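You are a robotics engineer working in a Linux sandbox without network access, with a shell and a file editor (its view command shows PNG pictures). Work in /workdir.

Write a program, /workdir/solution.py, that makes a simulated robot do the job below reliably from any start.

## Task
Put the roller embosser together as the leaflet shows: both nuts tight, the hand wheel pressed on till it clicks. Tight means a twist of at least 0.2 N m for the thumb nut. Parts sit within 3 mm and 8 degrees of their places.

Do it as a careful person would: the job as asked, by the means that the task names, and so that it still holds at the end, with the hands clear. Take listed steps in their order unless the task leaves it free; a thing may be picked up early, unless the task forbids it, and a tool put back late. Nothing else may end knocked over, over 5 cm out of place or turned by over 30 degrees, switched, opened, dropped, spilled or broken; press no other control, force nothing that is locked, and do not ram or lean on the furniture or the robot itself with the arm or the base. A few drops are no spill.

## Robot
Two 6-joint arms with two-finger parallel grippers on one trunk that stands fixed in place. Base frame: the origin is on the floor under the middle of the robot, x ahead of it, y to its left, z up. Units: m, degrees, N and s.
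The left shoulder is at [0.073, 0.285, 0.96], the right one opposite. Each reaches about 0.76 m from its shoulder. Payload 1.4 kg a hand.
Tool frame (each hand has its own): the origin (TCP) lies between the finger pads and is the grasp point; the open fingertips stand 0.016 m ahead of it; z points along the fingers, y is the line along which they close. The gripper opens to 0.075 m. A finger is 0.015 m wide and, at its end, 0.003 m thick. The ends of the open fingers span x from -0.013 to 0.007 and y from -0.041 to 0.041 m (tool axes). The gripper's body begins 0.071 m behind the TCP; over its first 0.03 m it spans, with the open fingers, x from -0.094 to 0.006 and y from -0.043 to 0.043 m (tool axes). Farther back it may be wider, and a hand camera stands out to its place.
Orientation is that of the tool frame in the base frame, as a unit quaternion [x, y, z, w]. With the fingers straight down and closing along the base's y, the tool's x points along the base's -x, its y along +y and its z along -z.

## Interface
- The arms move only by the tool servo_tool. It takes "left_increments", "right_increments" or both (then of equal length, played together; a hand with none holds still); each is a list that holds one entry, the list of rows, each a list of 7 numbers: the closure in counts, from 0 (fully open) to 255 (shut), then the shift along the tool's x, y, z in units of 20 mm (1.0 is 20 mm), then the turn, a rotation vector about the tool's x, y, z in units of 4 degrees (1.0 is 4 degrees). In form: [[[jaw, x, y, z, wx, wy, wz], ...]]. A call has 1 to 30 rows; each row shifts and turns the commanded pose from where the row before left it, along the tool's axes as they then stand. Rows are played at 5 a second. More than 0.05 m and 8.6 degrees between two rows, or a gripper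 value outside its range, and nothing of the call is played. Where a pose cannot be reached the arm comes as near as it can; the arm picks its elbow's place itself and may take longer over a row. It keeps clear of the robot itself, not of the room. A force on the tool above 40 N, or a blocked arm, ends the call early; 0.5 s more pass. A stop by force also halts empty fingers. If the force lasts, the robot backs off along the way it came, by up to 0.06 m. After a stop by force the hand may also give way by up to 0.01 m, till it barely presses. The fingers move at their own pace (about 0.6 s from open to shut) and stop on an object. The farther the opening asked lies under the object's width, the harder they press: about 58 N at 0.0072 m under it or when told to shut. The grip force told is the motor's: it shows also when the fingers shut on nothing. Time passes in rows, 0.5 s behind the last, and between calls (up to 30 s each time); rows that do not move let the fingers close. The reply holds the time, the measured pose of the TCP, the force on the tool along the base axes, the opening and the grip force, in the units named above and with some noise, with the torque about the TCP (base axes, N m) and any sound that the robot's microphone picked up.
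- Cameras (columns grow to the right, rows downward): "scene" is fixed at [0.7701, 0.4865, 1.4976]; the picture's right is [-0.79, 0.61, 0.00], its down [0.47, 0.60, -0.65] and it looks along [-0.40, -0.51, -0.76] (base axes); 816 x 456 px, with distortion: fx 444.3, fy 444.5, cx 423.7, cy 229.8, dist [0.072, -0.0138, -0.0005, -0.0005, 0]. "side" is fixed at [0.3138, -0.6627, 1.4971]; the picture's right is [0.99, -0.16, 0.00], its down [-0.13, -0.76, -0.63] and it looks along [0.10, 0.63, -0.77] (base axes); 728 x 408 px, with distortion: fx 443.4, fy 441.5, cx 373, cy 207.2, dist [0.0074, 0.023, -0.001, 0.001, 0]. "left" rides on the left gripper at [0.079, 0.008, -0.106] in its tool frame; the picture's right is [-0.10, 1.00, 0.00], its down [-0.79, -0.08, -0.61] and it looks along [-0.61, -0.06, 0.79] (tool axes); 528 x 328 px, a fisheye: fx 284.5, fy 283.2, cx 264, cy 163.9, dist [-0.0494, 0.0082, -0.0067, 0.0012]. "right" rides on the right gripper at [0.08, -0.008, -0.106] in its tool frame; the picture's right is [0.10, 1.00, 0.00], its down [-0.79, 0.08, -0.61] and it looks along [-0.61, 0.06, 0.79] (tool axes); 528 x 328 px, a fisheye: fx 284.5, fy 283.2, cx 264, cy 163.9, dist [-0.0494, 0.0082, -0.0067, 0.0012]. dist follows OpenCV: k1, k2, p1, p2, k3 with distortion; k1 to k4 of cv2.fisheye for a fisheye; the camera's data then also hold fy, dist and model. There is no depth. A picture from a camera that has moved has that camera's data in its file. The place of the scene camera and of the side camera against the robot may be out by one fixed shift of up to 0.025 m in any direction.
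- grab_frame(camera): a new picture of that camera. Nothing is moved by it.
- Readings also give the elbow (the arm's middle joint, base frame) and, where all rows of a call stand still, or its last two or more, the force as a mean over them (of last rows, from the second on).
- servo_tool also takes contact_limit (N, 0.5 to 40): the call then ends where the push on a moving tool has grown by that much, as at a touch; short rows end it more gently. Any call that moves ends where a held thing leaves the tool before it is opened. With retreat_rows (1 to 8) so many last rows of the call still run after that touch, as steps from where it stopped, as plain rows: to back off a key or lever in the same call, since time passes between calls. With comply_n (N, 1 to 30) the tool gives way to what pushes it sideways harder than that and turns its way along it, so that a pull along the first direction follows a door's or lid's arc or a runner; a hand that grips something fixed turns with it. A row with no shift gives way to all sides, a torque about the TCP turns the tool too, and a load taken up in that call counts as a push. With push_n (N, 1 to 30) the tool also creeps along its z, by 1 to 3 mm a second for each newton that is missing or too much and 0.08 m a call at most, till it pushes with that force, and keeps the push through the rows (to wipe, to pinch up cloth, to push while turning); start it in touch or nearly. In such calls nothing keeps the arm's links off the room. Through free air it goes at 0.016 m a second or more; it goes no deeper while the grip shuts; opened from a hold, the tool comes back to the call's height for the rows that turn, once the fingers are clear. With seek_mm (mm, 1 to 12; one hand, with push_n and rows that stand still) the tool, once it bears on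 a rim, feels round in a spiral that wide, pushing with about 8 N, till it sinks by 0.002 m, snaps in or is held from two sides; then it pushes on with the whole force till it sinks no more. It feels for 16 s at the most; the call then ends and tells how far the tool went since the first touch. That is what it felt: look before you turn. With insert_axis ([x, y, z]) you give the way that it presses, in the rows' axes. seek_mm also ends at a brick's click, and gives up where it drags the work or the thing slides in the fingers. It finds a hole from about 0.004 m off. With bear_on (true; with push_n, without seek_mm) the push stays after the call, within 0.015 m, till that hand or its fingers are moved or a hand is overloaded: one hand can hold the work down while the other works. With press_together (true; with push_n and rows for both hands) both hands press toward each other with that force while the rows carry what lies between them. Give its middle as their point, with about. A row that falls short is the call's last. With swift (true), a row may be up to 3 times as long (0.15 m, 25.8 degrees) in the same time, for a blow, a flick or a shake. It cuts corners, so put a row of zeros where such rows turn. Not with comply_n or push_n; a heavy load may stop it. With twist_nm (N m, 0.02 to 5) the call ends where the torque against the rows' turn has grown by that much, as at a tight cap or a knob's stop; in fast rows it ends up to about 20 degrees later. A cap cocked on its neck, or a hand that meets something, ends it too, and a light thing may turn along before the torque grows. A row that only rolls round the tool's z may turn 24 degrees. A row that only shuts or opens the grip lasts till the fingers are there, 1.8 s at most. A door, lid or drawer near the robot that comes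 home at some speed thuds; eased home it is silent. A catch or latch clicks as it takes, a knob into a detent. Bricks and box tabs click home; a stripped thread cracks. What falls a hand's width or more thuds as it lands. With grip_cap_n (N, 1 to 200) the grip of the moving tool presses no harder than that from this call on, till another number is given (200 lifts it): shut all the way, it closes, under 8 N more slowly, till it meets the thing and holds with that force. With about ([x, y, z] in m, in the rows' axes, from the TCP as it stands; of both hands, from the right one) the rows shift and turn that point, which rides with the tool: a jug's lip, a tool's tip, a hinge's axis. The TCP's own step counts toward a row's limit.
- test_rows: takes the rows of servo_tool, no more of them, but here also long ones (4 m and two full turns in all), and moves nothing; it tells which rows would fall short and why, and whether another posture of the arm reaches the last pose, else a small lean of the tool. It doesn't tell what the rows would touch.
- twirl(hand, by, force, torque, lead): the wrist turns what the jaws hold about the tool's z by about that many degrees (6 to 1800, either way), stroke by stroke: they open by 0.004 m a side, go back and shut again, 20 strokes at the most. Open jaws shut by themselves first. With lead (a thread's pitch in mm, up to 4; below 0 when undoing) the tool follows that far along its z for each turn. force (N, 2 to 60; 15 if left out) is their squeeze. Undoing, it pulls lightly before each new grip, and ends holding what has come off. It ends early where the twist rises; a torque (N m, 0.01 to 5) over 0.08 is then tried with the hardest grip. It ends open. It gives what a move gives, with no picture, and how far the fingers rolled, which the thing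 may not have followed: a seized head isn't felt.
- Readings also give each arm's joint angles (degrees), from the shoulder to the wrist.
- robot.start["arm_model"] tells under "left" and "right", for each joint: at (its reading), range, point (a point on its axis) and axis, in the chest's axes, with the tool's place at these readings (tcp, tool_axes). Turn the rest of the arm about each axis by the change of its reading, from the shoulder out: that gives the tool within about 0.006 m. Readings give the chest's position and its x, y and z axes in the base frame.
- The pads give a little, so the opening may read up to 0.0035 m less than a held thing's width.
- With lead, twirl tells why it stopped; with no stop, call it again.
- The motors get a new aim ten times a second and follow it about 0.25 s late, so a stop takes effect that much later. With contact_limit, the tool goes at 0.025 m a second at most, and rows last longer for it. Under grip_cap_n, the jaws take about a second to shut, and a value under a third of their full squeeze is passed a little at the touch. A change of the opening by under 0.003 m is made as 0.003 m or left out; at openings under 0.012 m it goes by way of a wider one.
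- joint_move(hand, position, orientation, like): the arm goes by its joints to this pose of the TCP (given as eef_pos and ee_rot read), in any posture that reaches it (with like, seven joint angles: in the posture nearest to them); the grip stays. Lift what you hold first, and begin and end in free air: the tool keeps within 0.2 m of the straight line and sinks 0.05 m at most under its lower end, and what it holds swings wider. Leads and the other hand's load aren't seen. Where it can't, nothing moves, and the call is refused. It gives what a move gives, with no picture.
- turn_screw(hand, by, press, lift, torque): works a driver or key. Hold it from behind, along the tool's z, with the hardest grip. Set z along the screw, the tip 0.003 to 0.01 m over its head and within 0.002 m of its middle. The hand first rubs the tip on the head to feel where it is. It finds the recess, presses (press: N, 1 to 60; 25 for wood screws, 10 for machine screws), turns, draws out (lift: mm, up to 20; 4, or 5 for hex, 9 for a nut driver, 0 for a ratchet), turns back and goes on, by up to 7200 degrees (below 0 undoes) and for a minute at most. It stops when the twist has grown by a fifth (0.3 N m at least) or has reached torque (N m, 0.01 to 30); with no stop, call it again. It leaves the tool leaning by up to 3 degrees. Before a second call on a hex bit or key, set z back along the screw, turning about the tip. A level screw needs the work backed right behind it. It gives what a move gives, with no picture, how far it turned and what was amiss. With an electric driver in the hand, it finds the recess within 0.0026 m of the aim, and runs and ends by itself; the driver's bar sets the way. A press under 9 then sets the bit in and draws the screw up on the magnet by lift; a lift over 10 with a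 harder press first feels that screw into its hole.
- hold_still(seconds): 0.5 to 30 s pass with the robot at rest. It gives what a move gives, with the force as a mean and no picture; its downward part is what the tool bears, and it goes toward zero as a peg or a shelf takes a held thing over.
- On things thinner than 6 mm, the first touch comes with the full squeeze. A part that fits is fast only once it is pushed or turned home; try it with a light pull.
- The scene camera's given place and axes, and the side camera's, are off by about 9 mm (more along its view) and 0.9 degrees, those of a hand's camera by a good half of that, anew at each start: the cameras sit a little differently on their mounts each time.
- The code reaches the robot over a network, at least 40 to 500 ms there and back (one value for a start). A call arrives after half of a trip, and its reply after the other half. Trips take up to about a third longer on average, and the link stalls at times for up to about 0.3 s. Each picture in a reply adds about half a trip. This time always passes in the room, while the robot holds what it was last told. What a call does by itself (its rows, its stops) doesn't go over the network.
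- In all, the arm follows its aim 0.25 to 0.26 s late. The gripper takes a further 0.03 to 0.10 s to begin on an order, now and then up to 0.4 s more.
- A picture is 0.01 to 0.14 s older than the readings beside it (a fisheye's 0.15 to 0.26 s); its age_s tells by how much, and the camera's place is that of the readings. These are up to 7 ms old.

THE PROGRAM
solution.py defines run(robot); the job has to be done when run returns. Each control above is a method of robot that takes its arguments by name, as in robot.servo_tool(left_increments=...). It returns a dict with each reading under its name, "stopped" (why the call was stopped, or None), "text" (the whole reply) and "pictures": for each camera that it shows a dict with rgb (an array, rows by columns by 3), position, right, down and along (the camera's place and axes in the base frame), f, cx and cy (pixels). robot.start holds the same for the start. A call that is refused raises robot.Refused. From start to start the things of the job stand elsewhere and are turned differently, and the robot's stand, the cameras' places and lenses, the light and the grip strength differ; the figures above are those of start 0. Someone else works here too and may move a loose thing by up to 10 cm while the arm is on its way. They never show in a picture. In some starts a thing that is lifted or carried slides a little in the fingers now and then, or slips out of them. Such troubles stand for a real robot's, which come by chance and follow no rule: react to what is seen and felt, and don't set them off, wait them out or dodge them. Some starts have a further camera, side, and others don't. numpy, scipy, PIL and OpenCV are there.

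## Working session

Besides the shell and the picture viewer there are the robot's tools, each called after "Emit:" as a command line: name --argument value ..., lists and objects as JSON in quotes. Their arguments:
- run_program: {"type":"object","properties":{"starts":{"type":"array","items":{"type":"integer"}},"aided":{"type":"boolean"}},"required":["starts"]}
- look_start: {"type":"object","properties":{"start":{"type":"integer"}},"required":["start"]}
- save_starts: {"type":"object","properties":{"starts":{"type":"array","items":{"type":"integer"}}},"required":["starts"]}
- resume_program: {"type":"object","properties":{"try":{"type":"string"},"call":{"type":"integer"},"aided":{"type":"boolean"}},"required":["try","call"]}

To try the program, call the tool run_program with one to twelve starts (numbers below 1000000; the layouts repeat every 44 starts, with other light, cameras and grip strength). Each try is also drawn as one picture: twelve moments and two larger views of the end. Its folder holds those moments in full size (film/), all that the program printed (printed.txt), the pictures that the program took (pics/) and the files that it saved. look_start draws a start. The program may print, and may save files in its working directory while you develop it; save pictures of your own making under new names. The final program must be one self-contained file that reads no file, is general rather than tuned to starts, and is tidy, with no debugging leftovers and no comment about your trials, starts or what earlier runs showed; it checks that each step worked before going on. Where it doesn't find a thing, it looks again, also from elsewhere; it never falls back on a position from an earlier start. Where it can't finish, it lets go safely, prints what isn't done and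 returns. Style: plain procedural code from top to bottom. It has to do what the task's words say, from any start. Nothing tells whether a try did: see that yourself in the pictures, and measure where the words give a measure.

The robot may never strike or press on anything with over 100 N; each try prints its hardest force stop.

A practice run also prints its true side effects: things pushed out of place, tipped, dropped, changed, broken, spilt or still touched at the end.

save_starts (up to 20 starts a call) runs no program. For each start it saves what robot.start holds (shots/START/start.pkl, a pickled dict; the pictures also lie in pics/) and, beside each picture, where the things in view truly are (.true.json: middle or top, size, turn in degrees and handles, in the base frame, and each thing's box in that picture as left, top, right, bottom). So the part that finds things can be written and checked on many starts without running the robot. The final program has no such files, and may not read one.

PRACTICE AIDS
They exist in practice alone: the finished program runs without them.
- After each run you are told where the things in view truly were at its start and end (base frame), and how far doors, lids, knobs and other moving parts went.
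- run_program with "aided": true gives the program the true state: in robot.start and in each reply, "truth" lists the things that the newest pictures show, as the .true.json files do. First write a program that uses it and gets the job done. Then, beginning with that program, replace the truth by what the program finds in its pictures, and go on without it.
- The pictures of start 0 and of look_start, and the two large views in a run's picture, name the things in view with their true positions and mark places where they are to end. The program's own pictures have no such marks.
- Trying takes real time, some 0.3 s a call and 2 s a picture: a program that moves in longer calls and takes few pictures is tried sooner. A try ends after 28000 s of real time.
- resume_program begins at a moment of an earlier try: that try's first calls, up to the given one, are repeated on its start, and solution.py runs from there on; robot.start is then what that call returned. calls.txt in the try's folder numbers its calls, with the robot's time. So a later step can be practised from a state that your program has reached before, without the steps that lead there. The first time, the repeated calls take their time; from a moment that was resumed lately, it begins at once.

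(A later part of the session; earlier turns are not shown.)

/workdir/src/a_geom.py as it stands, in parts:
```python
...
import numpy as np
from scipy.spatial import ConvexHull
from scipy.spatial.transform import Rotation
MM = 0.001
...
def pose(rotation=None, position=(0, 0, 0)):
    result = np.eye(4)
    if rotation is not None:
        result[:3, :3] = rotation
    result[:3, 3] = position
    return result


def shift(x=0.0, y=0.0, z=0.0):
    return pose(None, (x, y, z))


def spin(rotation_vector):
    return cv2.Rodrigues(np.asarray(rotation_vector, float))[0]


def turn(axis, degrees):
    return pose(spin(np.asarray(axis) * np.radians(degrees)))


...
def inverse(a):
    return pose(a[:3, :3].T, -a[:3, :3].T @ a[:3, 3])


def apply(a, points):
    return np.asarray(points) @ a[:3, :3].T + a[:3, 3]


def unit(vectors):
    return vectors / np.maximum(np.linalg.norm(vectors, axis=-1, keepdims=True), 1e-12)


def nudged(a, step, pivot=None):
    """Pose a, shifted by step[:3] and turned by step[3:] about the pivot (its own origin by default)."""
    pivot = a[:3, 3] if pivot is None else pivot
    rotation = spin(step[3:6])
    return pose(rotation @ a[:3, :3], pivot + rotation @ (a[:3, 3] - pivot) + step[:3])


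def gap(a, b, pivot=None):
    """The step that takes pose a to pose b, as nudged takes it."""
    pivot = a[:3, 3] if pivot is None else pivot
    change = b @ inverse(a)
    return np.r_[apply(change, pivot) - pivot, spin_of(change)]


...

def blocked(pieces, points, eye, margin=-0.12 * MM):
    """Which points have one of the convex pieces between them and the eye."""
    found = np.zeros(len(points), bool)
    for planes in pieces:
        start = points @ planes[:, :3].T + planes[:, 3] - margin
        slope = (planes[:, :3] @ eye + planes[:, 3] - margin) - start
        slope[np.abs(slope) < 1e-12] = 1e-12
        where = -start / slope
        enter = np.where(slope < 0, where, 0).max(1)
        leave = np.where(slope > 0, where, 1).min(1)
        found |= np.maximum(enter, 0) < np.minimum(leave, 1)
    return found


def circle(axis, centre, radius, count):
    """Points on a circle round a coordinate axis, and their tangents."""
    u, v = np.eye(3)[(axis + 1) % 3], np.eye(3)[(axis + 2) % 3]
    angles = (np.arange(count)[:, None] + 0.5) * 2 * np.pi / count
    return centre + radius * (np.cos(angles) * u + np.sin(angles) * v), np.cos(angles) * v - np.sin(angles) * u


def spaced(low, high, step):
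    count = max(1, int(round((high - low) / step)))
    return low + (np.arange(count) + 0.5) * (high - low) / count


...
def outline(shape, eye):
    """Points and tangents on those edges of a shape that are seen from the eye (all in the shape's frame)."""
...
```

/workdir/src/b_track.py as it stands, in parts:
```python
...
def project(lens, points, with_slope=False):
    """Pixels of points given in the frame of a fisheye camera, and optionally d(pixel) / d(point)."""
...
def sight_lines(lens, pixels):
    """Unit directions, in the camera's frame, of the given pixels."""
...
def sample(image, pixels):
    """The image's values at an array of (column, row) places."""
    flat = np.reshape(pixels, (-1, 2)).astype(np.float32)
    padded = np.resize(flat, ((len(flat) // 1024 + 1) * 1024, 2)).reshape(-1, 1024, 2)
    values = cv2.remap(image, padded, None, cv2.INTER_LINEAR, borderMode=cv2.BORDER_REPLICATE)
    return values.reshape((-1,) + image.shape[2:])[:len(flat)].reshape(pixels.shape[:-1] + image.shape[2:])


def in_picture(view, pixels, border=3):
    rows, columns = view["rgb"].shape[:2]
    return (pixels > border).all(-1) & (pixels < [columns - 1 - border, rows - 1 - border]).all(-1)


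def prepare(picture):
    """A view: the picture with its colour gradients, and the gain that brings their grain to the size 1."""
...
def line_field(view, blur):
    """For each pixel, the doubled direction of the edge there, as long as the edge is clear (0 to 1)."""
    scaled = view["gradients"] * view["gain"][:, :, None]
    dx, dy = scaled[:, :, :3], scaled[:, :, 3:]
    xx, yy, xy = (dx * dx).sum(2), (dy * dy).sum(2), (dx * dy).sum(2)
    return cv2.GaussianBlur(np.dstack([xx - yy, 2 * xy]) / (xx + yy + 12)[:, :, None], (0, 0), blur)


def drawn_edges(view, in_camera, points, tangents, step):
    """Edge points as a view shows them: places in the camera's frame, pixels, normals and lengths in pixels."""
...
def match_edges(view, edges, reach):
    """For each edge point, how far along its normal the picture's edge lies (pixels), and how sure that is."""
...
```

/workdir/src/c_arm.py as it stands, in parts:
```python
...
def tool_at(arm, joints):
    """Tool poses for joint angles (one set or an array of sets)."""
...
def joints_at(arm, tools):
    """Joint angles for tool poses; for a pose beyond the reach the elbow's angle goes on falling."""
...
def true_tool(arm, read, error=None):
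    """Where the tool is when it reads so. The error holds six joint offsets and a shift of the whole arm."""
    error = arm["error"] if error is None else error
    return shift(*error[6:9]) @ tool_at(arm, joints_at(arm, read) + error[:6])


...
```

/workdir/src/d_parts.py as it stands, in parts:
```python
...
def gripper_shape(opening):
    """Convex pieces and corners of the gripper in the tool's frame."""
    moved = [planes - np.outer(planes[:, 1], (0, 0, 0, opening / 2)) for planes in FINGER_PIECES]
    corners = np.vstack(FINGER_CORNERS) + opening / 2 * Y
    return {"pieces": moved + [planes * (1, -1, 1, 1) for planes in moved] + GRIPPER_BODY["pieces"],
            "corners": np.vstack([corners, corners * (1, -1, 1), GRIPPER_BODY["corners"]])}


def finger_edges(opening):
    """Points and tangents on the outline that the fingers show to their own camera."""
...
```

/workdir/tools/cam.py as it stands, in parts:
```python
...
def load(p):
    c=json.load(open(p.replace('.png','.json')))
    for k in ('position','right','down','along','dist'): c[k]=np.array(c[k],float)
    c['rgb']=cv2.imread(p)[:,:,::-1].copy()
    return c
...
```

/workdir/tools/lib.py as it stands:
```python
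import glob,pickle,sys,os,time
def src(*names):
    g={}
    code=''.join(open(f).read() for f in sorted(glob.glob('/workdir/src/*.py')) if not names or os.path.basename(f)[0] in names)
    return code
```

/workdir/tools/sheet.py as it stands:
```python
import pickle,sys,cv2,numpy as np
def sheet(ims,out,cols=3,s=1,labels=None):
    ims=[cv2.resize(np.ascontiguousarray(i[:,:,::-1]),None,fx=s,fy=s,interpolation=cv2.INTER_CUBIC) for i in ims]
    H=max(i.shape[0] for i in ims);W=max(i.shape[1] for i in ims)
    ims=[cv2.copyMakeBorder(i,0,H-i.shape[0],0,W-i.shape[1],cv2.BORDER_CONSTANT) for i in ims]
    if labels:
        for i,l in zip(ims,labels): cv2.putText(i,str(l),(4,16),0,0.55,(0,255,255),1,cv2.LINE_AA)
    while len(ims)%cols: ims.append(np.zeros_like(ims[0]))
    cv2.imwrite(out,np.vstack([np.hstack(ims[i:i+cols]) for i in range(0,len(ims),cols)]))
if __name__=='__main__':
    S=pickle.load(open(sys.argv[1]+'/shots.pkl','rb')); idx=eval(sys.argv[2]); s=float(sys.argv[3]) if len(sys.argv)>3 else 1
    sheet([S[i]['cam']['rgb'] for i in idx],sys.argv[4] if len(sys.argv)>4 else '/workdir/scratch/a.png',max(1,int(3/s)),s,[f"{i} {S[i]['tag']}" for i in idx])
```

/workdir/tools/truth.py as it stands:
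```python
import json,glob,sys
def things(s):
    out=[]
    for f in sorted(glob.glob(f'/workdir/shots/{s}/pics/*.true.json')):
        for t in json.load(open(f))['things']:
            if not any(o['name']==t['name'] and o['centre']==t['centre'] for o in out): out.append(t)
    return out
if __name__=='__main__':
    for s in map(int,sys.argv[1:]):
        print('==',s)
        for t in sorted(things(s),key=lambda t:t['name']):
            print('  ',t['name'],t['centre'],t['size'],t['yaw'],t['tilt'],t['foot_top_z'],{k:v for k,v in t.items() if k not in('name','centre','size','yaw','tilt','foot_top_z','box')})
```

View /workdir/scratch/a.png

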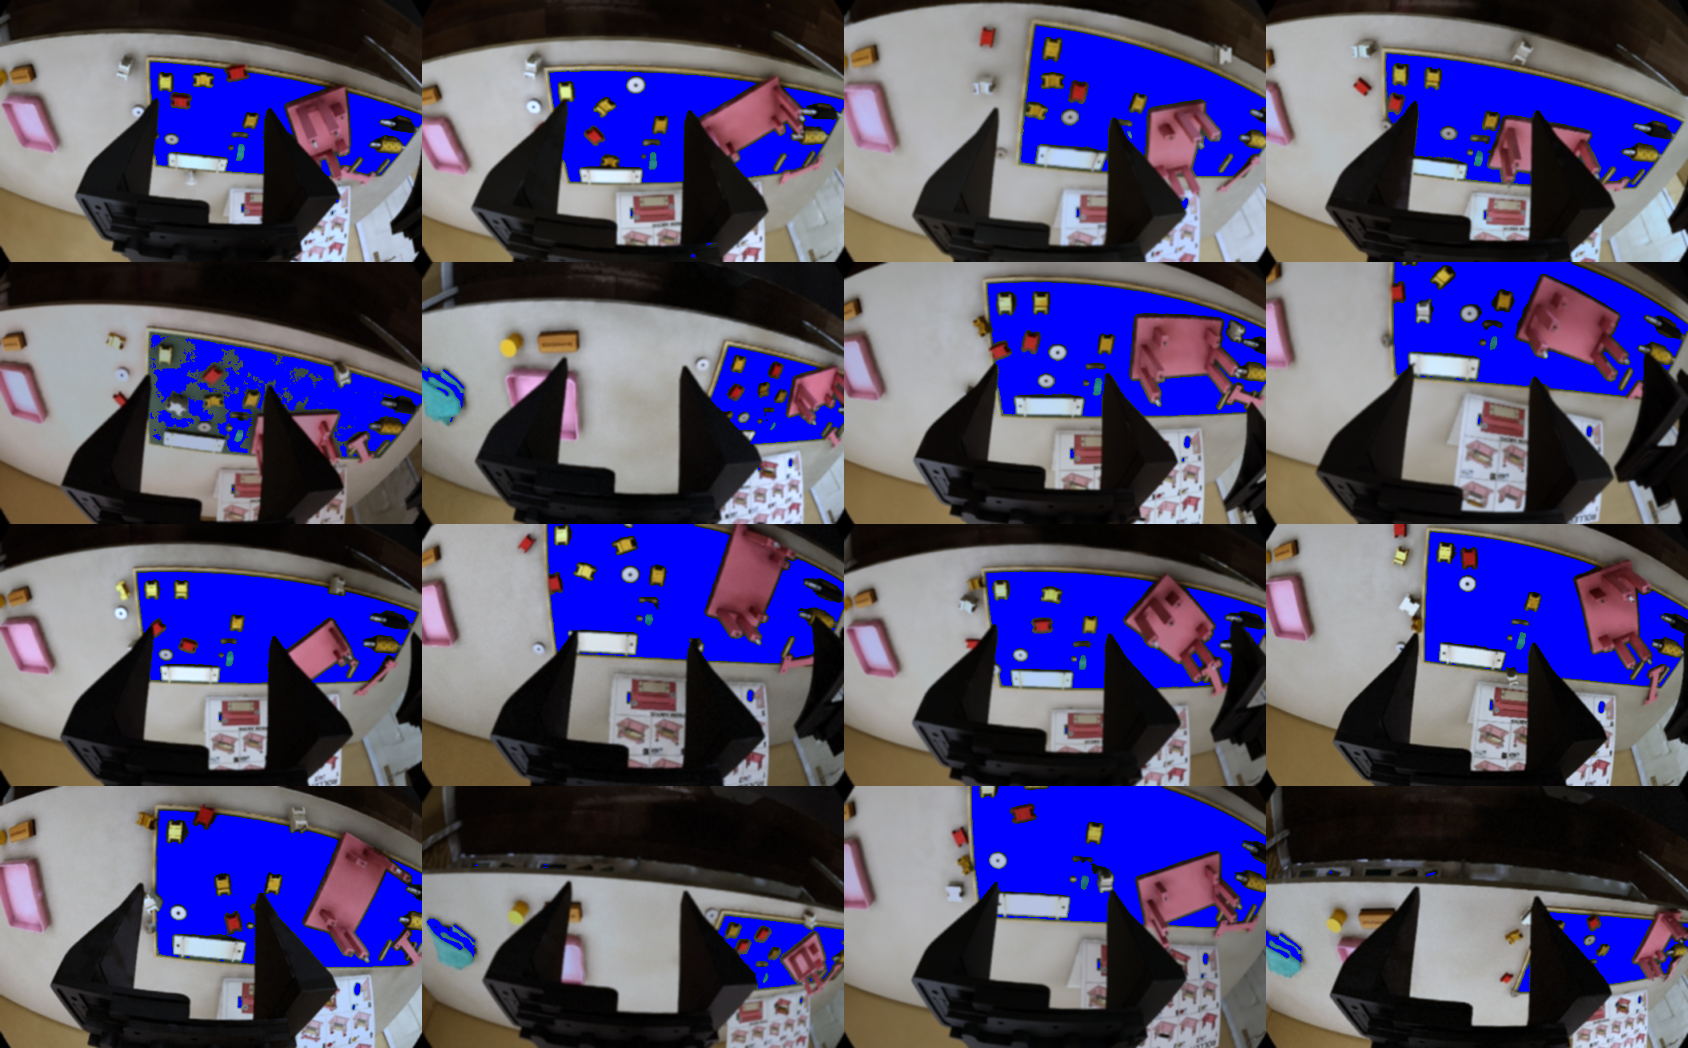

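```bash
cd /workdir; cat > src/e_fit.py <<'EOF'


# ---------------------------------------------------------------- fitting shapes to the views

TABLE_GUESS = 0.75
ERROR_SPREAD = np.r_[np.radians([1.5, 2, 3, 4, 3, 4]), [0.03] * 3]
WORK_JOINTS = np.radians([0, 35, 85, 60, 0, 0])


def spread_of(metres, degrees, axes=np.eye(3)):
    """The covariance of a pose that is known so well along and about the given axes."""
    both = np.kron(np.eye(2), axes)
    return both @ np.diag(np.r_[np.ones(3) * metres, np.radians(np.ones(3) * degrees)] ** 2) @ both.T


def make_thing(kind, where, spread):
    """The pose is in the room, or in the tool's frame while an arm is the holder."""
    return {"kind": kind, "shape": SHAPES[kind], "pose": where, "spread": spread, "holder": None, "seat": None}


def make_view(arm, picture, opening):
    view = prepare(picture)
    view.update(arm=arm, opening=opening, read=view["given"] @ inverse(arm["given mount"]))
    view["camera"] = expected_camera(view)
    return view


def expected_camera(view, step=np.zeros(15)):
    arm = view["arm"]
    return true_tool(arm, view["read"], arm["error"] + step[:9]) @ nudged(arm["mount"], step[9:])


def in_camera(view, thing):
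    return inverse(view["arm"]["mount"] if thing["holder"] else view["camera"]) @ thing["pose"]


def hidden(view, points, others):
    """Which points (in the camera's frame) the gripper or one of the other things covers."""
    mount = view["arm"]["mount"]
    covered = blocked(gripper_shape(view["opening"])["pieces"][:7], apply(mount, points), mount[:3, 3], 0.7 * MM, 1.2 * MM)
    lines = unit(points)
    for other in others:
        if other["kind"] != "mat" and other["holder"] in (None, view["arm"]["hand"]):
            where = in_camera(view, other)
            near = (np.linalg.norm(np.cross(lines, where[:3, 3]), axis=1) < other["shape"]["radius"] + MM) & ~covered
            if near.any():
                back = inverse(where)
                covered[near] = blocked(other["shape"]["pieces"], apply(back, points[near]), back[:3, 3], 0.4 * MM, 1.5 * MM)
    return covered


def visible_outline(view, thing, others):
    """The points and tangents, in the thing's frame, of the edges that the view can show."""
    where = in_camera(view, thing)
    points, tangents = outline(thing["shape"], inverse(where)[:3, 3])
    keep = in_picture(view, project(view["lens"], apply(where, points)), -20)
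    keep[keep] = ~hidden(view, apply(where, points[keep]), [other for other in others if other is not thing])
    return points[keep], tangents[keep]


def edge_terms(view, edges, reach):
    """How far each edge point has to move, its weight, and how well the picture already bears it out."""
    offsets, sure = match_edges(view, edges, reach)
    weights = 0.5 * sure * edges["length"] / (1 + (offsets / (0.3 * reach)) ** 2) ** 2
    return offsets, weights, sure * np.exp(-0.5 * (offsets / 0.8) ** 2)


def adjust(views, things, reaches, others=(), cameras=True, learn=()):
    """Moves the things, the cameras and the errors of the arms in learn till the edges fit.

    Each thing gets its new spread, the length of its edges in view (pixels) and the share of them that is borne out."""
    first_camera, first_arm = 6 * len(things), 6 * (len(things) + len(views))
    priors = [(thing["pose"], np.linalg.inv(thing["spread"])) for thing in things]
    outlines = {}
    for turn_number, reach in enumerate(reaches):
        size = first_arm + 15 * len(learn)
        matrix, pull = np.eye(size) * 1e-6, np.zeros(size)

        def add(columns, slopes, weights, wanted):
            matrix[np.ix_(columns, columns)] += slopes.T @ weights @ slopes
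            pull[columns] += slopes.T @ weights @ wanted

        for j, thing in enumerate(things):
            own = np.arange(6 * j, 6 * j + 6)
            add(own, np.eye(6), priors[j][1], gap(thing["pose"], priors[j][0]))
            lengths, borne = 1e-9, 0.0
            for i, view in enumerate(views):
                if turn_number % 3 == 0:
                    outlines[i, j] = visible_outline(view, thing, others)
                edges = drawn_edges(view, in_camera(view, thing), *outlines[i, j], thing["shape"]["step"])
                if len(edges["points"]) > 5:
                    offsets, weights, agrees = edge_terms(view, edges, reach)
                    lengths, borne = lengths + edges["length"].sum(), borne + agrees @ edges["length"]
                    eye = view["arm"]["mount"] if thing["holder"] else view["camera"]
                    slopes, points = edges["slope"] @ eye[:3, :3].T, apply(eye, edges["points"])
                    slopes = np.c_[slopes, np.cross(points - thing["pose"][:3, 3], slopes), -slopes, -np.cross(points - eye[:3, 3], slopes)]
                    columns = np.r_[own, first_camera + 6 * i + np.arange(6)][:12 if cameras and not thing["holder"] else 6]
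                    slopes = slopes[:, :len(columns)] * np.sqrt(weights)[:, None]
                    matrix[np.ix_(columns, columns)] += slopes.T @ slopes
                    pull[columns] += slopes.T @ (np.sqrt(weights) * offsets)
            thing["seen"], thing["support"] = lengths, borne / lengths
        for i, view in enumerate(views if cameras else ()):
            expected, columns, slopes = expected_camera(view), first_camera + 6 * i + np.arange(6), np.eye(6)
            for k, arm in enumerate(learn):
                if arm is view["arm"]:
                    columns = np.r_[columns, first_arm + 15 * k + np.arange(15)]
                    slopes = np.c_[slopes, np.transpose([gap(expected, expected_camera(view, step)) for step in np.eye(15) * 1e-4]) * -1e4]
            add(columns, slopes, np.linalg.inv(spread_of(1.2 * MM, 0.25) * (1 if learn else 3)), gap(view["camera"], expected))
        for k, arm in enumerate(learn):
            add(first_arm + 15 * k + np.arange(15), *arm_prior(arm))
        spreads = np.linalg.inv(matrix)
        step = spreads @ pull
        for j, thing in enumerate(things):
            thing["pose"] = nudged(thing["pose"], step[6 * j:6 * j + 6])
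            thing["fit spread"] = spreads[6 * j:6 * j + 6, 6 * j:6 * j + 6]
        for i, view in enumerate(views):
            view["camera"] = nudged(view["camera"], step[first_camera + 6 * i:][:6])
        for k, arm in enumerate(learn):
            arm["error"] = arm["error"] + step[first_arm + 15 * k:][:9]
            arm["mount"] = nudged(arm["mount"], step[first_arm + 15 * k + 9:][:6])


def tip_error(arm, error):
    read = tool_at(arm, WORK_JOINTS)
    return (true_tool(arm, read, error) - read)[:3, 3]


def arm_prior(arm):
    """Slopes, weights and wanted changes that keep an arm's errors small and its camera where the fingers show it."""
    now = tip_error(arm, arm["error"])
    slopes = np.vstack([np.eye(15), np.zeros((3, 15))])
    slopes[15:, :9] = np.transpose([tip_error(arm, arm["error"] + step) - now for step in np.eye(9) * 1e-4]) * 1e4
    weights = np.diag(np.r_[ERROR_SPREAD, [1] * 6, [5 * MM] * 3] ** -2.0)
    weights[9:15, 9:15] = arm["mount weights"]
    return slopes, weights, np.r_[-arm["error"], gap(arm["mount"], arm["finger mount"]), -now]


def agreement(field, pixels, normals):
    """How well a line field bears out edges at these pixels (-1 to 1)."""
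    found = sample(field, pixels)
    return found[..., 0] * (normals[:, 0] ** 2 - normals[:, 1] ** 2) + found[..., 1] * 2 * normals[:, 0] * normals[:, 1]


def find_mount(arm, views):
    """Finds where the camera sits on its hand from the fingers' outline. Returns the share of it that fits."""
    def edges_in(view, mount):
        return drawn_edges(view, inverse(mount), *finger_edges(view["opening"]), 0.8 * MM)

    mount = arm["given mount"]
    moves = np.stack(np.meshgrid(*[np.arange(-14, 14.1, 1.5) * MM] * 3), -1).reshape(-1, 3)
    scores = -np.linalg.norm(moves, axis=1)
    for view in views:
        edges = {key: values[::4] for key, values in edges_in(view, mount).items()}
        pixels = project(view["lens"], (edges["points"] - (moves @ mount[:3, :3])[:, None]).reshape(-1, 3))
        scores = scores + agreement(line_field(view, 1.5), pixels.reshape(len(moves), -1, 2), edges["normals"]).mean(1)
    mount = shift(*moves[np.argmax(scores)]) @ mount
    for reach in (5, 4, 3, 3, 2, 2):
        matrix = np.linalg.inv(spread_of(6 * MM, 0.4))
        pull, support = matrix @ gap(mount, arm["given mount"]), []
        for view in views:
            edges = edges_in(view, mount)
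            offsets, weights, agrees = edge_terms(view, edges, reach)
            slopes = -np.c_[edges["slope"] @ mount[:3, :3].T, np.cross(edges["points"], edges["slope"]) @ mount[:3, :3].T]
            matrix, pull = matrix + slopes.T * weights @ slopes / len(views), pull + slopes.T @ (weights * offsets) / len(views)
            support.append(agrees.mean())
        mount = nudged(mount, np.linalg.solve(matrix, pull))
    arm.update({"mount": mount, "finger mount": mount, "mount weights": matrix})
    return max(support)
EOF
python - <<'EOF'
s=open('/workdir/src/a_geom.py').read()
a=s.index('def blocked(');b=s.index('def circle(')
s=s[:a]+'''def blocked(pieces, points, eye, margin=-0.12 * MM, spared=0.0):
    """Which points have a convex piece, grown by the margin, between them and the eye and not just next to them."""
    found = np.zeros(len(points), bool)
    least = spared / np.linalg.norm(points - eye, axis=1)
    for planes in pieces:
        start = planes[:, :3] @ points.T + (planes[:, 3:] - margin)
        slope = (planes[:, :3] @ eye + planes[:, 3] - margin)[:, None] - start
        slope[np.abs(slope) < 1e-12] = 1e-12
        where = -start / slope
        found |= np.maximum(np.where(slope < 0, where, 0).max(0), least) < np.where(slope > 0, where, 1).min(0)
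    return found


'''+s[b:]
open('/workdir/src/a_geom.py','w').write(s)
EOF
cat > src/f_find.py <<'EOF'


# ---------------------------------------------------------------- finding the mat

def on_plane(view, pixels, height, camera=None):
    """Where the sight lines of these pixels meet a level plane."""
    camera = view["camera"] if camera is None else camera
    lines = sight_lines(view["lens"], pixels) @ camera[:3, :3].T
    return camera[:3, 3] + lines * ((height - camera[2, 3]) / np.minimum(lines[:, 2], -0.02))[:, None]


def balanced(view):
    """The picture's colours as shares of the table top's."""
    return cv2.GaussianBlur(view["rgb"], (0, 0), 0.9) / view["arm"]["white"].astype(np.float32)


def looks_green(colours):
    red, green, blue = np.moveaxis(colours, -1, 0)
    return (green > 1.15 * red) & (red > 0.42 * green) & (blue < 1.05 * green) & (green > 0.13) & (green < 0.65)


def table_samples(view):
    """A grid of pixels that may show the table, with their colours."""
    rows, columns = view["rgb"].shape[:2]
    pixels = np.stack(np.meshgrid(np.arange(2, columns, 3), np.arange(2, rows, 3)), -1).reshape(-1, 2)
    x, y, _ = on_plane(view, pixels, TABLE_GUESS).T
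    pixels = pixels[(x > 0.08) & (x < 0.85) & (np.abs(y) < 0.75)]
    return pixels, cv2.GaussianBlur(view["rgb"], (0, 0), 1.0)[pixels[:, 1], pixels[:, 0]].astype(float)


def find_white(arm, views):
    """Takes the table top as this camera's white; where it is overexposed, goes by the mat."""
    colours = np.vstack([table_samples(view)[1] for view in views])
    least = colours.min(1)
    white = np.median(colours[(least > 0.45 * colours.max(1)) & (least > 0.5 * np.percentile(least, 95)) & (colours[:, 1] > 0.7 * colours[:, 0])], axis=0)
    green = looks_green(colours / white)
    if white.max() > 240 and green.sum() > 100:
        white = np.maximum(white, np.median(colours[green], axis=0) / (0.27, 0.40, 0.345))
    arm["white"] = white


def find_mat(views):
    """A first pose of the mat and first tilts of the hands: green has to lie on the mat, and bare table beside it."""
    rng, groups = np.random.default_rng(0), []
    for view in views:
        pixels, colours = table_samples(view)
        colours = colours / view["arm"]["white"]
        mask = cv2.morphologyEx(looks_green(balanced(view)).astype(np.uint8), cv2.MORPH_OPEN, np.ones((5, 5)))
        green = mask[pixels[:, 1], pixels[:, 0]] > 0
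        bare = (colours.min(1) > 0.65) & (colours.max(1) < 1.2 * colours.min(1))
        if green.sum() > 100:
            chosen = np.r_[rng.permutation(np.flatnonzero(green))[:900], rng.permutation(np.flatnonzero(bare))[:900]]
            groups.append((view, pixels[chosen], np.where(green[chosen], 1.0, -0.5)))
    if not groups:
        return None
    arms = list({view["arm"]["hand"]: view["arm"] for view, _, _ in groups}.values())
    inner = (MAT_HALF - MAT_RIM / 2) * MM

    def misfit(values, softness):
        for k, arm in enumerate(arms):
            arm["error"] = np.r_[0, 0, 0, values[4 + 3 * k:7 + 3 * k], 0, 0, 0]
            arm["error"][6:] = -tip_error(arm, arm["error"])
        found = [values[4:] / 0.07, [(values[2] - TABLE_GUESS) / 0.03]]
        for view, pixels, signs in groups:
            points = (on_plane(view, pixels, values[2], expected_camera(view)) - values[:3]) @ spin(values[3] * Z)
            wrong = np.maximum((np.abs(points[:, :2]) - inner).max(1) * np.sign(signs), 0) / softness
            found.append(np.abs(signs) * wrong / np.sqrt(1 + wrong ** 2))
        return np.concatenate(found)

    middle = np.vstack([on_plane(view, pixels[signs > 0], TABLE_GUESS) for view, pixels, signs in groups])
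    values = np.r_[np.percentile(middle[:, :2], (3, 97), axis=0).mean(0), TABLE_GUESS, np.zeros(1 + 3 * len(arms))]
    for softness in (0.04, 0.015, 0.006):
        values = least_squares(misfit, values, args=(softness,), x_scale=0.01, max_nfev=12).x
    misfit(values, 1)
    for view in views:
        view["camera"] = expected_camera(view)
    return make_thing("mat", pose(spin(values[3] * Z), values[:3]), spread_of(0.03, (0.001, 0.001, 5)))
EOF
sed -i 's/^from scipy.spatial import ConvexHull/from scipy.optimize import least_squares\nfrom scipy.spatial import ConvexHull/' src/a_geom.py
cat > tools/off.py <<'EOF'
# offline helpers
import sys; sys.path[:0]=['/workdir/tools']
from lib import *
exec(src())
from sheet import sheet
from truth import things as truth_of
np.set_printoptions(suppress=True,precision=2,linewidth=200)
U=np.array([1000]*3+[57.3]*3)
NAME={'embosser frame':'frame','half bearing':'half','double bearing':'double','spring pad':'pad','rubber roller':'rubber','flower roller':'flower','top bridge':'bridge','feed plate':'feed','thumb nut':'nut','hand wheel':'wheel'}
def rd(r,h): return pose(Rotation.from_quat(r[h+'_ee_rot']).as_matrix(),r[h+'_eef_pos'])
def arms_of(st):
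    A={}
    for h,y in(('left',.3),('right',-.3)):
        m=inverse(rd(st,h))@prepare(st['pictures'][h])['given']
        A[h]={'hand':h,'shoulder':np.array([0.06,y,0.96]),'error':np.zeros(9),'given mount':m,'mount':m}
    return A
def drawn(view,things,others=None,s=2,g=0.7):
    im=cv2.resize((255*(view['rgb']/255)**g).astype(np.uint8),None,fx=s,fy=s,interpolation=cv2.INTER_CUBIC)
    for t in things:
        if t['holder'] not in(None,view['arm']['hand']): continue
        e=drawn_edges(view,in_camera(view,t),*visible_outline(view,t,things if others is None else others),1)
        for u in e['pixels']: cv2.circle(im,(int(((u[0]+.5)*s-.5)*16),int(((u[1]+.5)*s-.5)*16)),8,(0,255,255),-1,cv2.LINE_AA,4)
    return im
EOF
cat > scratch/t1.py <<'EOF'
import sys; sys.path[:0]=['/workdir/tools']
from off import *
for s in map(int,sys.argv[1:]):
    st=pickle.load(open(f'/workdir/shots/{s}/start.pkl','rb'));S=pickle.load(open(f'/workdir/runs/008_start{s}/shots.pkl','rb'))
    A=arms_of(st);t0=time.time()
    V=[make_view(A[h],st['pictures'][h],st[h+'_grip_width']) for h in A]
    W=[make_view(A[x['hand']],x['cam'],x['r'][x['hand']+'_grip_width']) for x in S]
    for h in A:
        mine=[v for v in V+W if v['arm'] is A[h]]
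        q=find_mount(A[h],[v for v in mine if v['opening']>0.01][:3]);find_white(A[h],mine[:4]);print(s,h,round(q,2),gap(A[h]['given mount'],A[h]['mount'])*U,A[h]['white'])
    t1=time.time()
    V+=[W[i] for i in(2,3,5,14,15,17)]
    mat=find_mat(V);t2=time.time()
    w=[t for t in truth_of(s) if t['name']=='hand wheel'][0];M=shift(*w['centre'])@turn(Z,w['yaw']+180)@shift(-.026,.19,-.024)
    print('coarse',gap(M,mat['pose'])*U,[np.degrees(A[h]['error'][:6]) for h in A])
    adjust(V,[mat],[12,10,8,6,6,4,4,3,3],learn=list(A.values()));t3=time.time()
    print('fine',gap(M,mat['pose'])*U,mat['support'],[np.degrees(A[h]['error'][:6]) for h in A],t1-t0,t2-t1,t3-t2)
    f=[t for t in truth_of(s) if t['name']=='embosser frame'][0];F=shift(*f['centre'])@turn(Z,f['yaw'])@shift(z=-0.056)
    fr=make_thing('frame',mat['pose']@inverse(M)@F,spread_of((.01,.01,.003),(.001,.001,3)))
    adjust(V,[mat,fr],[6,4,4,3,3,2],[fr],learn=list(A.values()))
    print('frame',gap(mat['pose']@inverse(M)@F,fr['pose'])*U,fr['support'])
    R=[W[i] for i in list(range(6,12))+list(range(18,24))]
    for v in R:
        v['camera']=e=expected_camera(v);keep=[dict(t,spread=spread_of(1e-5,1e-3)) for t in(mat,fr)]
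        adjust([v],keep,[8,6,4,3,3,2],keep);print('   ',v['arm']['hand'],gap(e,v['camera'],(e@inverse(v['arm']['mount']))[:3,3])*U,round(keep[1]['support'],2))
    adjust(V+R,[mat,fr],[4,3,3,2,2,2],[fr],learn=list(A.values()))
    print('all',gap(M,mat['pose'])*U,(fr['pose']-mat['pose'])[2,3]*1000,[(np.degrees(A[h]['error'][:6]),tip_error(A[h],A[h]['error'])*1000,gap(A[h]['finger mount'],A[h]['mount'])*U) for h in A])
    G=np.array([gap(expected_camera(v),v['camera'],(v['camera']@inverse(v['arm']['mount']))[:3,3])*U for v in V+R]);print('rms',np.sqrt((G**2).mean(0)),abs(G).max(0))
    pickle.dump((A,mat,fr,M),open(f'/workdir/scratch/cal{s}.pkl','wb'))
    sheet([drawn(v,[mat,fr],s=1) for v in (V+R)[:12]],'/workdir/scratch/a.png',3)
EOF
python scratch/t1.py 28 14
```

```text
28 left 0.84 [ 0.77 -3.23 -6.07 -0.08  0.01  0.11] [168. 149. 120.]
28 right 0.82 [ 8.69  6.35 -4.77 -0.51 -0.03 -0.27] [190. 200. 186.]
coarse [ -9.05  -0.6  -12.98   0.     0.    -0.67] [array([ 0.  ,  0.  ,  0.  ,  1.37, -2.63,  1.02]), array([ 0.  ,  0.  ,  0.  , -0.2 ,  1.35, -0.64])]
fine [-10.92  -1.13  -3.65   0.     0.    -0.6 ] 0.6574646709013889 [array([ 0.13, -0.83,  1.29,  0.3 , -2.7 ,  1.28]), array([-0.15, -0.32,  0.98, -0.93,  1.79, -1.12])] 0.9465878009796143 2.950380802154541 0.45159316062927246
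frame [-0.59 -0.43 -0.47 -0.    0.   -0.16] 0.2798800907745666
    right [ 1.1   2.37 -0.72 -0.72  0.64 -0.04] 0.25
    right [-0.77  0.02 -0.3  -0.23  0.59 -0.94] 0.27
    right [ 0.36 -0.52 -0.28 -0.65  0.35  0.14] 0.2
    right [ 0.7   2.35 -0.76 -0.78  0.48 -0.27] 0.25
    right [ 0.97 -0.07 -1.46 -0.16  0.36 -0.16] 0.24
    right [ 0.7  -0.05 -1.97 -0.29  0.01  0.23] 0.3
    left [ 1.37 -0.97 -2.5   0.33  0.41 -0.12] 0.17
    left [ 1.18 -0.89 -3.21  0.37  0.12 -0.38] 0.22
    left [ 0.91 -1.83 -2.94  0.35  0.44 -0.34] 0.22
    left [ 0.45 -2.81 -3.14  0.47  0.13 -0.39] 0.31
    left [ 0.99 -0.03 -2.55  0.42 -0.1   0.04] 0.19
    left [ 0.02 -0.89 -1.93  0.26  0.08  0.14] 0.2
all [-8.26 -3.57 -3.51  0.   -0.   -0.52] -0.04360690467719586 [(array([ 0.56,  0.11,  0.57,  0.3 , -2.61,  1.69]), array([ 0.27,  2.  , -2.83]), array([ 0.02,  0.12, -0.03,  0.04, -0.  ,  0.02])), (array([-0.26,  1.79, -0.07, -1.31,  1.35, -1.03]), array([-0.26, -1.94,  1.31]), array([ 0.24, -0.01,  0.22, -0.01, -0.16,  0.01]))]
rms [0.93 0.74 0.71 0.15 0.21 0.24] [2.31 1.39 1.48 0.44 0.46 0.52]
14 left 0.86 [12.46  0.82 -6.79 -0.55 -0.18  0.32] [175. 154. 114.]
14 right 0.85 [-0.33 -2.7   2.1  -0.31  0.1   0.07] [156. 148. 118.]
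coarse [-10.68  -3.93  -8.74   0.     0.    -1.24] [array([ 0.  ,  0.  ,  0.  , -2.45, -0.59, -0.17]), array([ 0.  ,  0.  ,  0.  ,  5.98, -1.21, -1.41])]
fine [-1.56 -5.35 -5.57  0.    0.   -0.93] 0.697158662812795 [array([ 0.49,  1.95, -2.48, -2.07, -0.01,  0.72]), array([ 0.2 ,  0.64, -0.85,  5.57, -2.44, -1.33])] 1.001180648803711 2.7487990856170654 0.4216136932373047
frame [ 0.65  0.51  2.29  0.    0.   -0.11] 0.35488738680685233
    right [ 0.11 -0.65  2.74 -0.16  0.7  -0.64] 0.15
    right [ 0.84 -0.9  -1.12  0.01  0.93 -0.25] 0.06
    right [ 2.28  1.06 -2.01 -0.53  0.51  0.53] 0.05
    right [ 1.78 -2.55 -3.92  0.27 -0.07 -0.2 ] 0.05
    right [-0.35  2.04 -1.99 -0.05  0.63 -0.14] 0.09
    right [ 0.66 -0.93 -1.32  0.04  0.38 -0.5 ] 0.05
    left [ 0.77 -0.46 -4.22 -0.23  0.35 -0.42] 0.27
    left [-1.77  1.94  0.9   0.2   0.56 -0.47] 0.54
    left [-1.5   0.46 -1.13  0.05  0.22  0.47] 0.34
    left [-0.48 -0.24  1.85  0.27  0.16 -0.5 ] 0.52
    left [-0.93  0.46  1.59  0.24  0.26 -0.48] 0.52
    left [-2.33  2.25  1.17  0.01  0.25 -0.26] 0.5
all [-4.65 -5.58 -5.74 -0.    0.   -0.7 ] 1.0871268506580378 [(array([-0.85, -0.12, -0.69, -1.95, -0.16, -0.42]), array([ 0.08, -5.27, -3.43]), array([ 0.92, -0.29,  0.57, -0.11, -0.52, -0.05])), (array([ 0.51,  0.14, -2.85,  8.4 , -2.07, -0.99]), array([0.1 , 4.95, 3.19]), array([ 0.81,  0.1 ,  0.51,  0.01, -0.51,  0.05]))]
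rms [0.92 1.07 1.45 0.18 0.18 0.19] [1.81 2.01 3.76 0.36 0.4  0.37]
```

View /workdir/scratch/a.png

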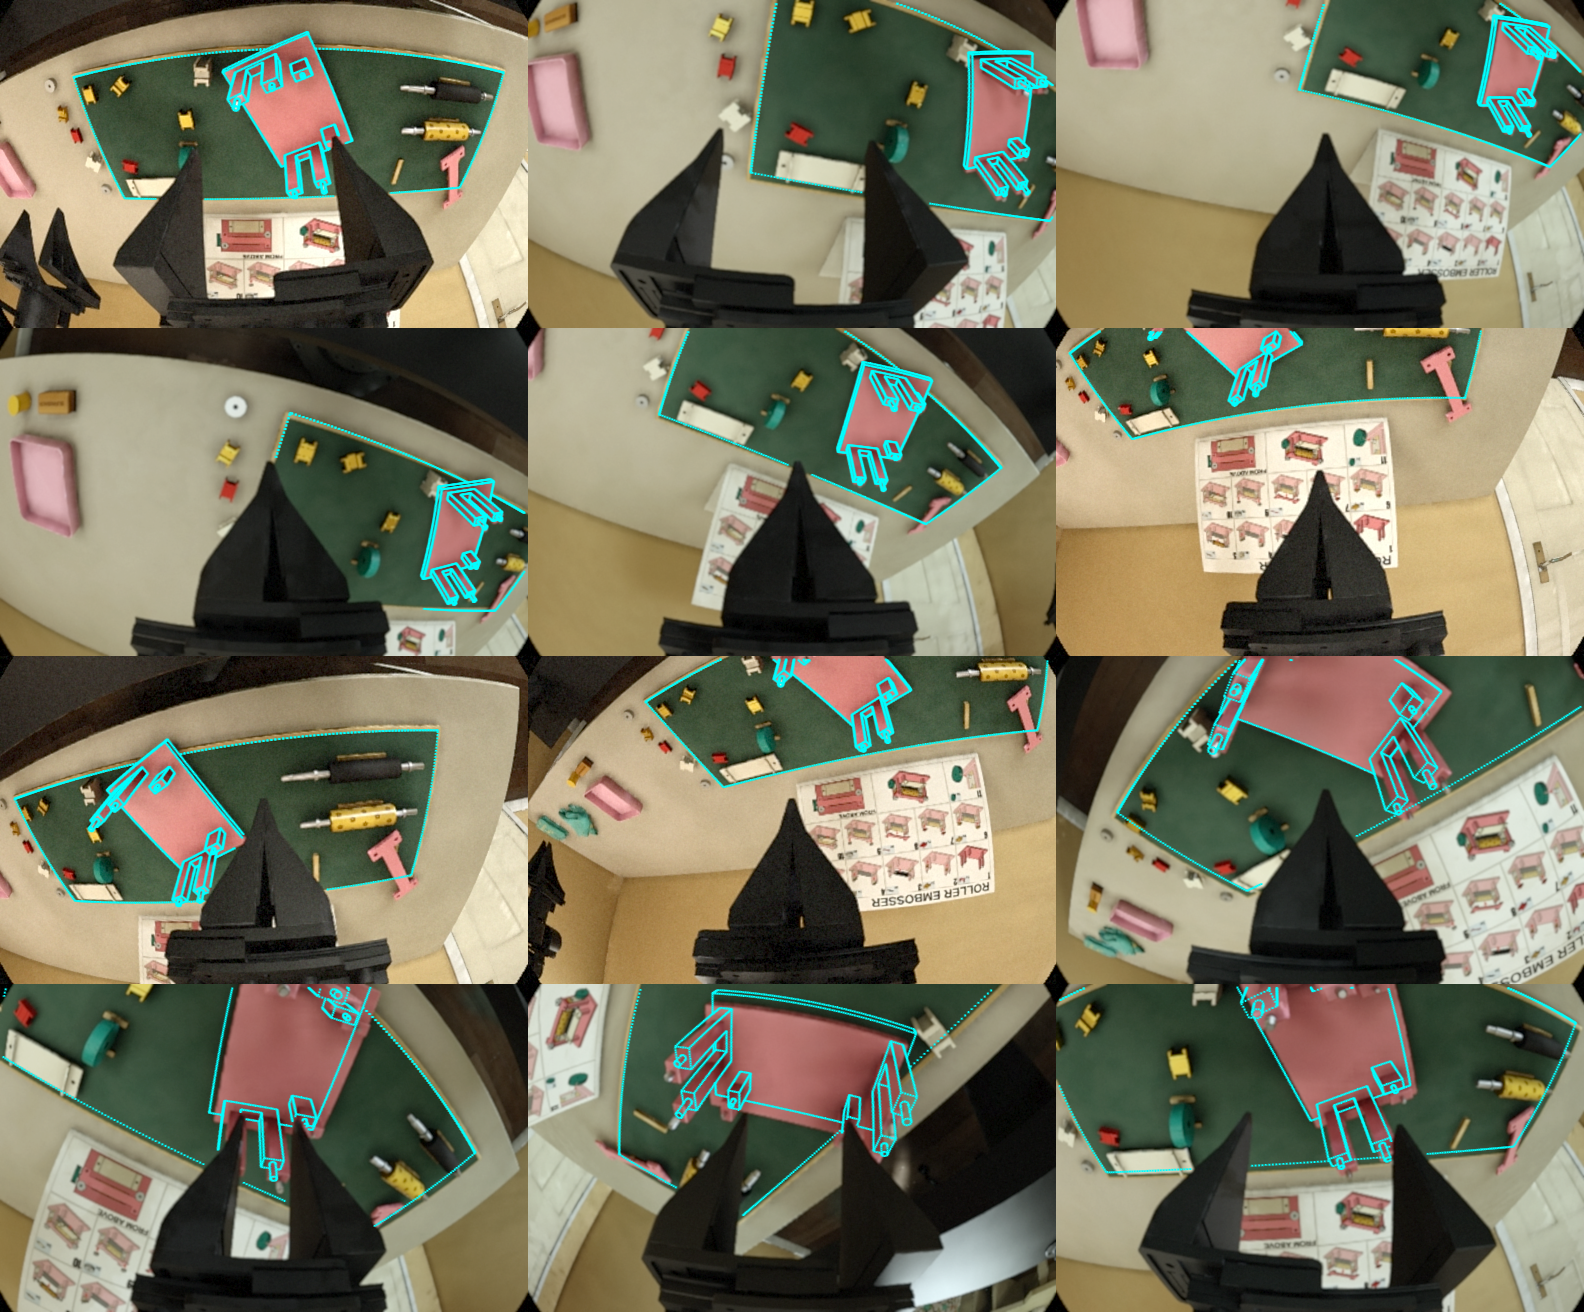

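```bash
cd /workdir; cat >> src/e_fit.py <<'EOF'


def search_step(groups, spread, count=700):
    """The small step that best brings edges onto line fields. Groups hold a field, edges and their slopes per step."""
    rng, root = np.random.default_rng(0), np.linalg.cholesky(spread)
    tries = np.vstack([np.zeros(6), rng.normal(size=(2 * count, 6))])
    for shrink in (0.5, 0.3, 0.18, 0.1, 0):
        scores = -0.004 * (tries ** 2).sum(1)
        for field, edges, slopes in groups:
            moved = edges["pixels"] + (tries @ (slopes @ root).T)[:, :, None] * edges["normals"]
            scores += agreement(field, moved, edges["normals"]).mean(1) / len(groups)
        best = tries[np.argsort(-scores)[:15]]
        tries = np.vstack([best, best[rng.integers(15, size=count // 2)] + shrink * rng.normal(size=(count // 2, 6))])
    return root @ best[0]


def thinned(edges, count):
    """So many of the edge points, evenly spread along the edges."""
    total = np.cumsum(edges["length"])
    chosen = np.searchsorted(total, spaced(0, total[-1], total[-1] / count))
    return {key: values[chosen] for key, values in edges.items()}


def search_camera(view, things, others, spread):
    """Roughly aligns a view's camera with things whose places are known. The spread is that of the tool."""
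    tool = view["camera"] @ inverse(view["arm"]["mount"])
    parts = [drawn_edges(view, in_camera(view, thing), *visible_outline(view, thing, others), thing["shape"]["step"]) for thing in things]
    edges = {key: np.concatenate([part[key] for part in parts]) for key in parts[0]}
    if edges["length"].sum() > 100:
        edges = thinned(edges, 160)
        slopes = edges["slope"] @ view["camera"][:3, :3].T
        slopes = -np.c_[slopes, np.cross(apply(view["camera"], edges["points"]) - tool[:3, 3], slopes)]
        view["camera"] = nudged(view["camera"], search_step([(line_field(view, 2.0), edges, slopes)], spread), tool[:3, 3])
EOF
sed -i 's/def adjust(views, things, reaches, others=(), cameras=True, learn=()):/def adjust(views, things, reaches, others=(), cameras=None, learn=()):/; s/if cameras and not thing\["holder"\] else 6/if cameras is not None and not thing["holder"] else 6/; s/enumerate(views if cameras else ())/enumerate(() if cameras is None else views)/; s/np.linalg.inv(spread_of(1.2 \* MM, 0.25) \* (1 if learn else 3))/np.linalg.inv(cameras)/' src/e_fit.py
cat > scratch/t2.py <<'EOF'
import sys; sys.path[:0]=['/workdir/tools']
from off import *
for s in map(int,sys.argv[1:]):
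    st=pickle.load(open(f'/workdir/shots/{s}/start.pkl','rb'));S=pickle.load(open(f'/workdir/runs/008_start{s}/shots.pkl','rb'))
    A=arms_of(st);t0=time.time()
    V=[make_view(A[h],st['pictures'][h],st[h+'_grip_width']) for h in A]
    V+=[make_view(A[x['hand']],x['cam'],x['r'][x['hand']+'_grip_width']) for x in S]
    for h in A:
        mine=[v for v in V if v['arm'] is A[h]]
        q=find_mount(A[h],[v for v in mine if v['opening']>0.01]);find_white(A[h],mine[:4])
    find_mat([V[i] for i in(0,1,4,5,7,16,17,19)])
    w=[t for t in truth_of(s) if t['name']=='hand wheel'][0];M=shift(*w['centre'])@turn(Z,w['yaw']+180)@shift(-.026,.19,-.024)
    f=[t for t in truth_of(s) if t['name']=='embosser frame'][0];F=shift(*f['centre'])@turn(Z,f['yaw'])@shift(z=-0.056)
    mat=make_thing('mat',M,spread_of((.0005,.0005,1e-5),(.001,.001,.3)));fr=make_thing('frame',F,spread_of((.0004,.0004,1e-5),(.001,.001,.3)))
    for v in V:
        v['camera']=expected_camera(v)
        for sp in((.008,2.5),(.003,1)): search_camera(v,[mat,fr],[fr],spread_of(*sp))
    adjust(V,[mat,fr],[6,5,4,4,3,3,2,2,2],[fr],spread_of(.02,5))
    D=[]
    for v in V:
        keep=[dict(t,spread=spread_of(1e-5,1e-3)) for t in(mat,fr)];adjust([v],keep,[2],keep,spread_of(.02,5))
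        a=v['arm'];T=v['camera']@inverse(a['mount']);q=joints_at(a,v['read'])
        D.append(dict(h=a['hand'],read=v['read'],T=T,q=q,sup=[k['support'] for k in keep],seen=[k['seen'] for k in keep]))
        g=gap(v['read'],T);Rz=spin(q[0]*Z)
        print(s,a['hand'][0],np.degrees(q).round(0),'pos',g[:3]*1000,'rot(arm)',np.degrees(g[3:]@Rz),np.round(D[-1]['sup'],2))
    pickle.dump((D,A,mat,fr),open(f'/workdir/scratch/cal{s}.pkl','wb'))
    sheet([drawn(v,[mat,fr],s=1) for v in V[6:18]],'/workdir/scratch/a.png',3)
EOF
python scratch/t2.py 14 | sort -s -k2,2; python scratch/t2.py 10 16 20 > /tmp/o1 & python scratch/t2.py 26 28 > /tmp/o2; wait
```

```text
14 l [-41.  11.  86.  83.  -0. -41.] pos [-3.38 -7.25  2.12] rot(arm) [ 0.5  -3.14  0.45] [0.9  0.48]
14 l [ 20.  -0. 108.  80.  -0.  10.] pos [1.82 4.82 0.14] rot(arm) [-0.54 -3.89  0.59] [0.92 0.58]
14 l [20. -0. 82. 80.  0. 10.] pos [-1.87  3.41  6.52] rot(arm) [-0.78 -3.5   0.24] [0.89 0.57]
14 l [-10.  -0.  83.  80.  -0.  -5.] pos [-2.27 -1.15  6.45] rot(arm) [-0.29 -3.43  0.33] [0.92 0.58]
14 l [-10.  -0. 108.  80.   0.  -5.] pos [ 1.55 -1.75  0.64] rot(arm) [-0.07 -3.81  0.54] [0.91 0.55]
14 l [-40.  -1. 109.  80.  -0. -20.] pos [-1.8  -7.38 -0.29] rot(arm) [ 0.38 -3.64  0.56] [0.91 0.46]
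14 l [-40.   0.  82.  80.   0. -20.] pos [-5.27 -6.54  5.66] rot(arm) [ 0.15 -3.18  0.41] [0.92 0.57]
14 l [-32.  -5. 124.  37.  -4.  20.] pos [-4.2  -4.61  5.75] rot(arm) [-0.26 -3.33  0.11] [0.9  0.53]
14 l [ -25.   -3.  123.   46.   -2. -108.] pos [-1.07 -3.73  8.64] rot(arm) [ 0.3  -2.43  0.36] [0.9  0.51]
14 l [-28.  -4. 123.  38.  -5.   2.] pos [-2.48 -3.37  5.91] rot(arm) [-0.12 -3.33  0.46] [0.9  0.56]
14 l [-23.  26.  86.  71.  -4. -66.] pos [ 0.74 -4.87  3.28] rot(arm) [ 0.46 -2.85  0.26] [0.94 0.53]
14 l [-22.  20.  94.  66.  -5. -68.] pos [-0.01 -4.39  4.08] rot(arm) [ 0.47 -2.87  0.29] [0.94 0.53]
14 l [-37.  22.  90.  70.  -2.  81.] pos [-2.28 -4.99  3.49] rot(arm) [-0.56 -2.85  0.64] [0.92 0.56]
14 r [18. 16. 87. 77. -0. 18.] pos [-0.93 -5.49  1.39] rot(arm) [-1.81  4.05  1.83] [0.91 0.49]
14 r [-20.   0. 108.  80.  -0. -10.] pos [-1.88  7.41  3.92] rot(arm) [-0.52  3.64  2.08] [0.93 0.45]
14 r [-20.   0.  83.  80.   0. -10.] pos [-5.6   7.32 -2.57] rot(arm) [-1.27  4.29  1.61] [0.93 0.45]
14 r [10. -0. 82. 80.  0.  5.] pos [-4.66 -3.32 -3.65] rot(arm) [-2.12  4.13  1.46] [0.93 0.51]
14 r [ 10.  -1. 108.  80.  -0.   5.] pos [ 0.48 -1.95  3.49] rot(arm) [-1.26  3.82  2.16] [0.93 0.5 ]
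14 r [ 40.  -0. 108.  80.   0.  20.] pos [ 6.79 -9.93  1.69] rot(arm) [-1.66  4.31  2.17] [0.96 0.49]
14 r [40. -0. 82. 80. -0. 20.] pos [  2.55 -12.06  -5.92] rot(arm) [-2.71  4.68  1.53] [0.95 0.5 ]
14 r [ 53.  43.  58.  72.  -6. 102.] pos [  7.89 -16.45 -10.99] rot(arm) [-2.69  5.49  1.7 ] [0.92 0.53]
14 r [51. 53. 40. 76.  2. 24.] pos [  6.9  -17.24  -8.08] rot(arm) [-2.73  5.08  1.98] [0.93 0.57]
14 r [ 55.  30.  83.  46.   5. -56.] pos [ 11.55 -17.15 -10.54] rot(arm) [-2.79  5.15  1.35] [0.82 0.42]
14 r [50. 34. 74. 55. -0. 58.] pos [  6.32 -15.55 -11.15] rot(arm) [-2.98  5.18  1.77] [0.91 0.55]
14 r [ 47.  36.  71.  58.  19. -66.] pos [  8.46 -14.82  -9.49] rot(arm) [-2.73  4.42  1.54] [0.76 0.47]
14 r [50. 50. 43. 75.  3. 24.] pos [  8.87 -17.88  -7.48] rot(arm) [-2.65  5.07  1.77] [0.92 0.55]
```

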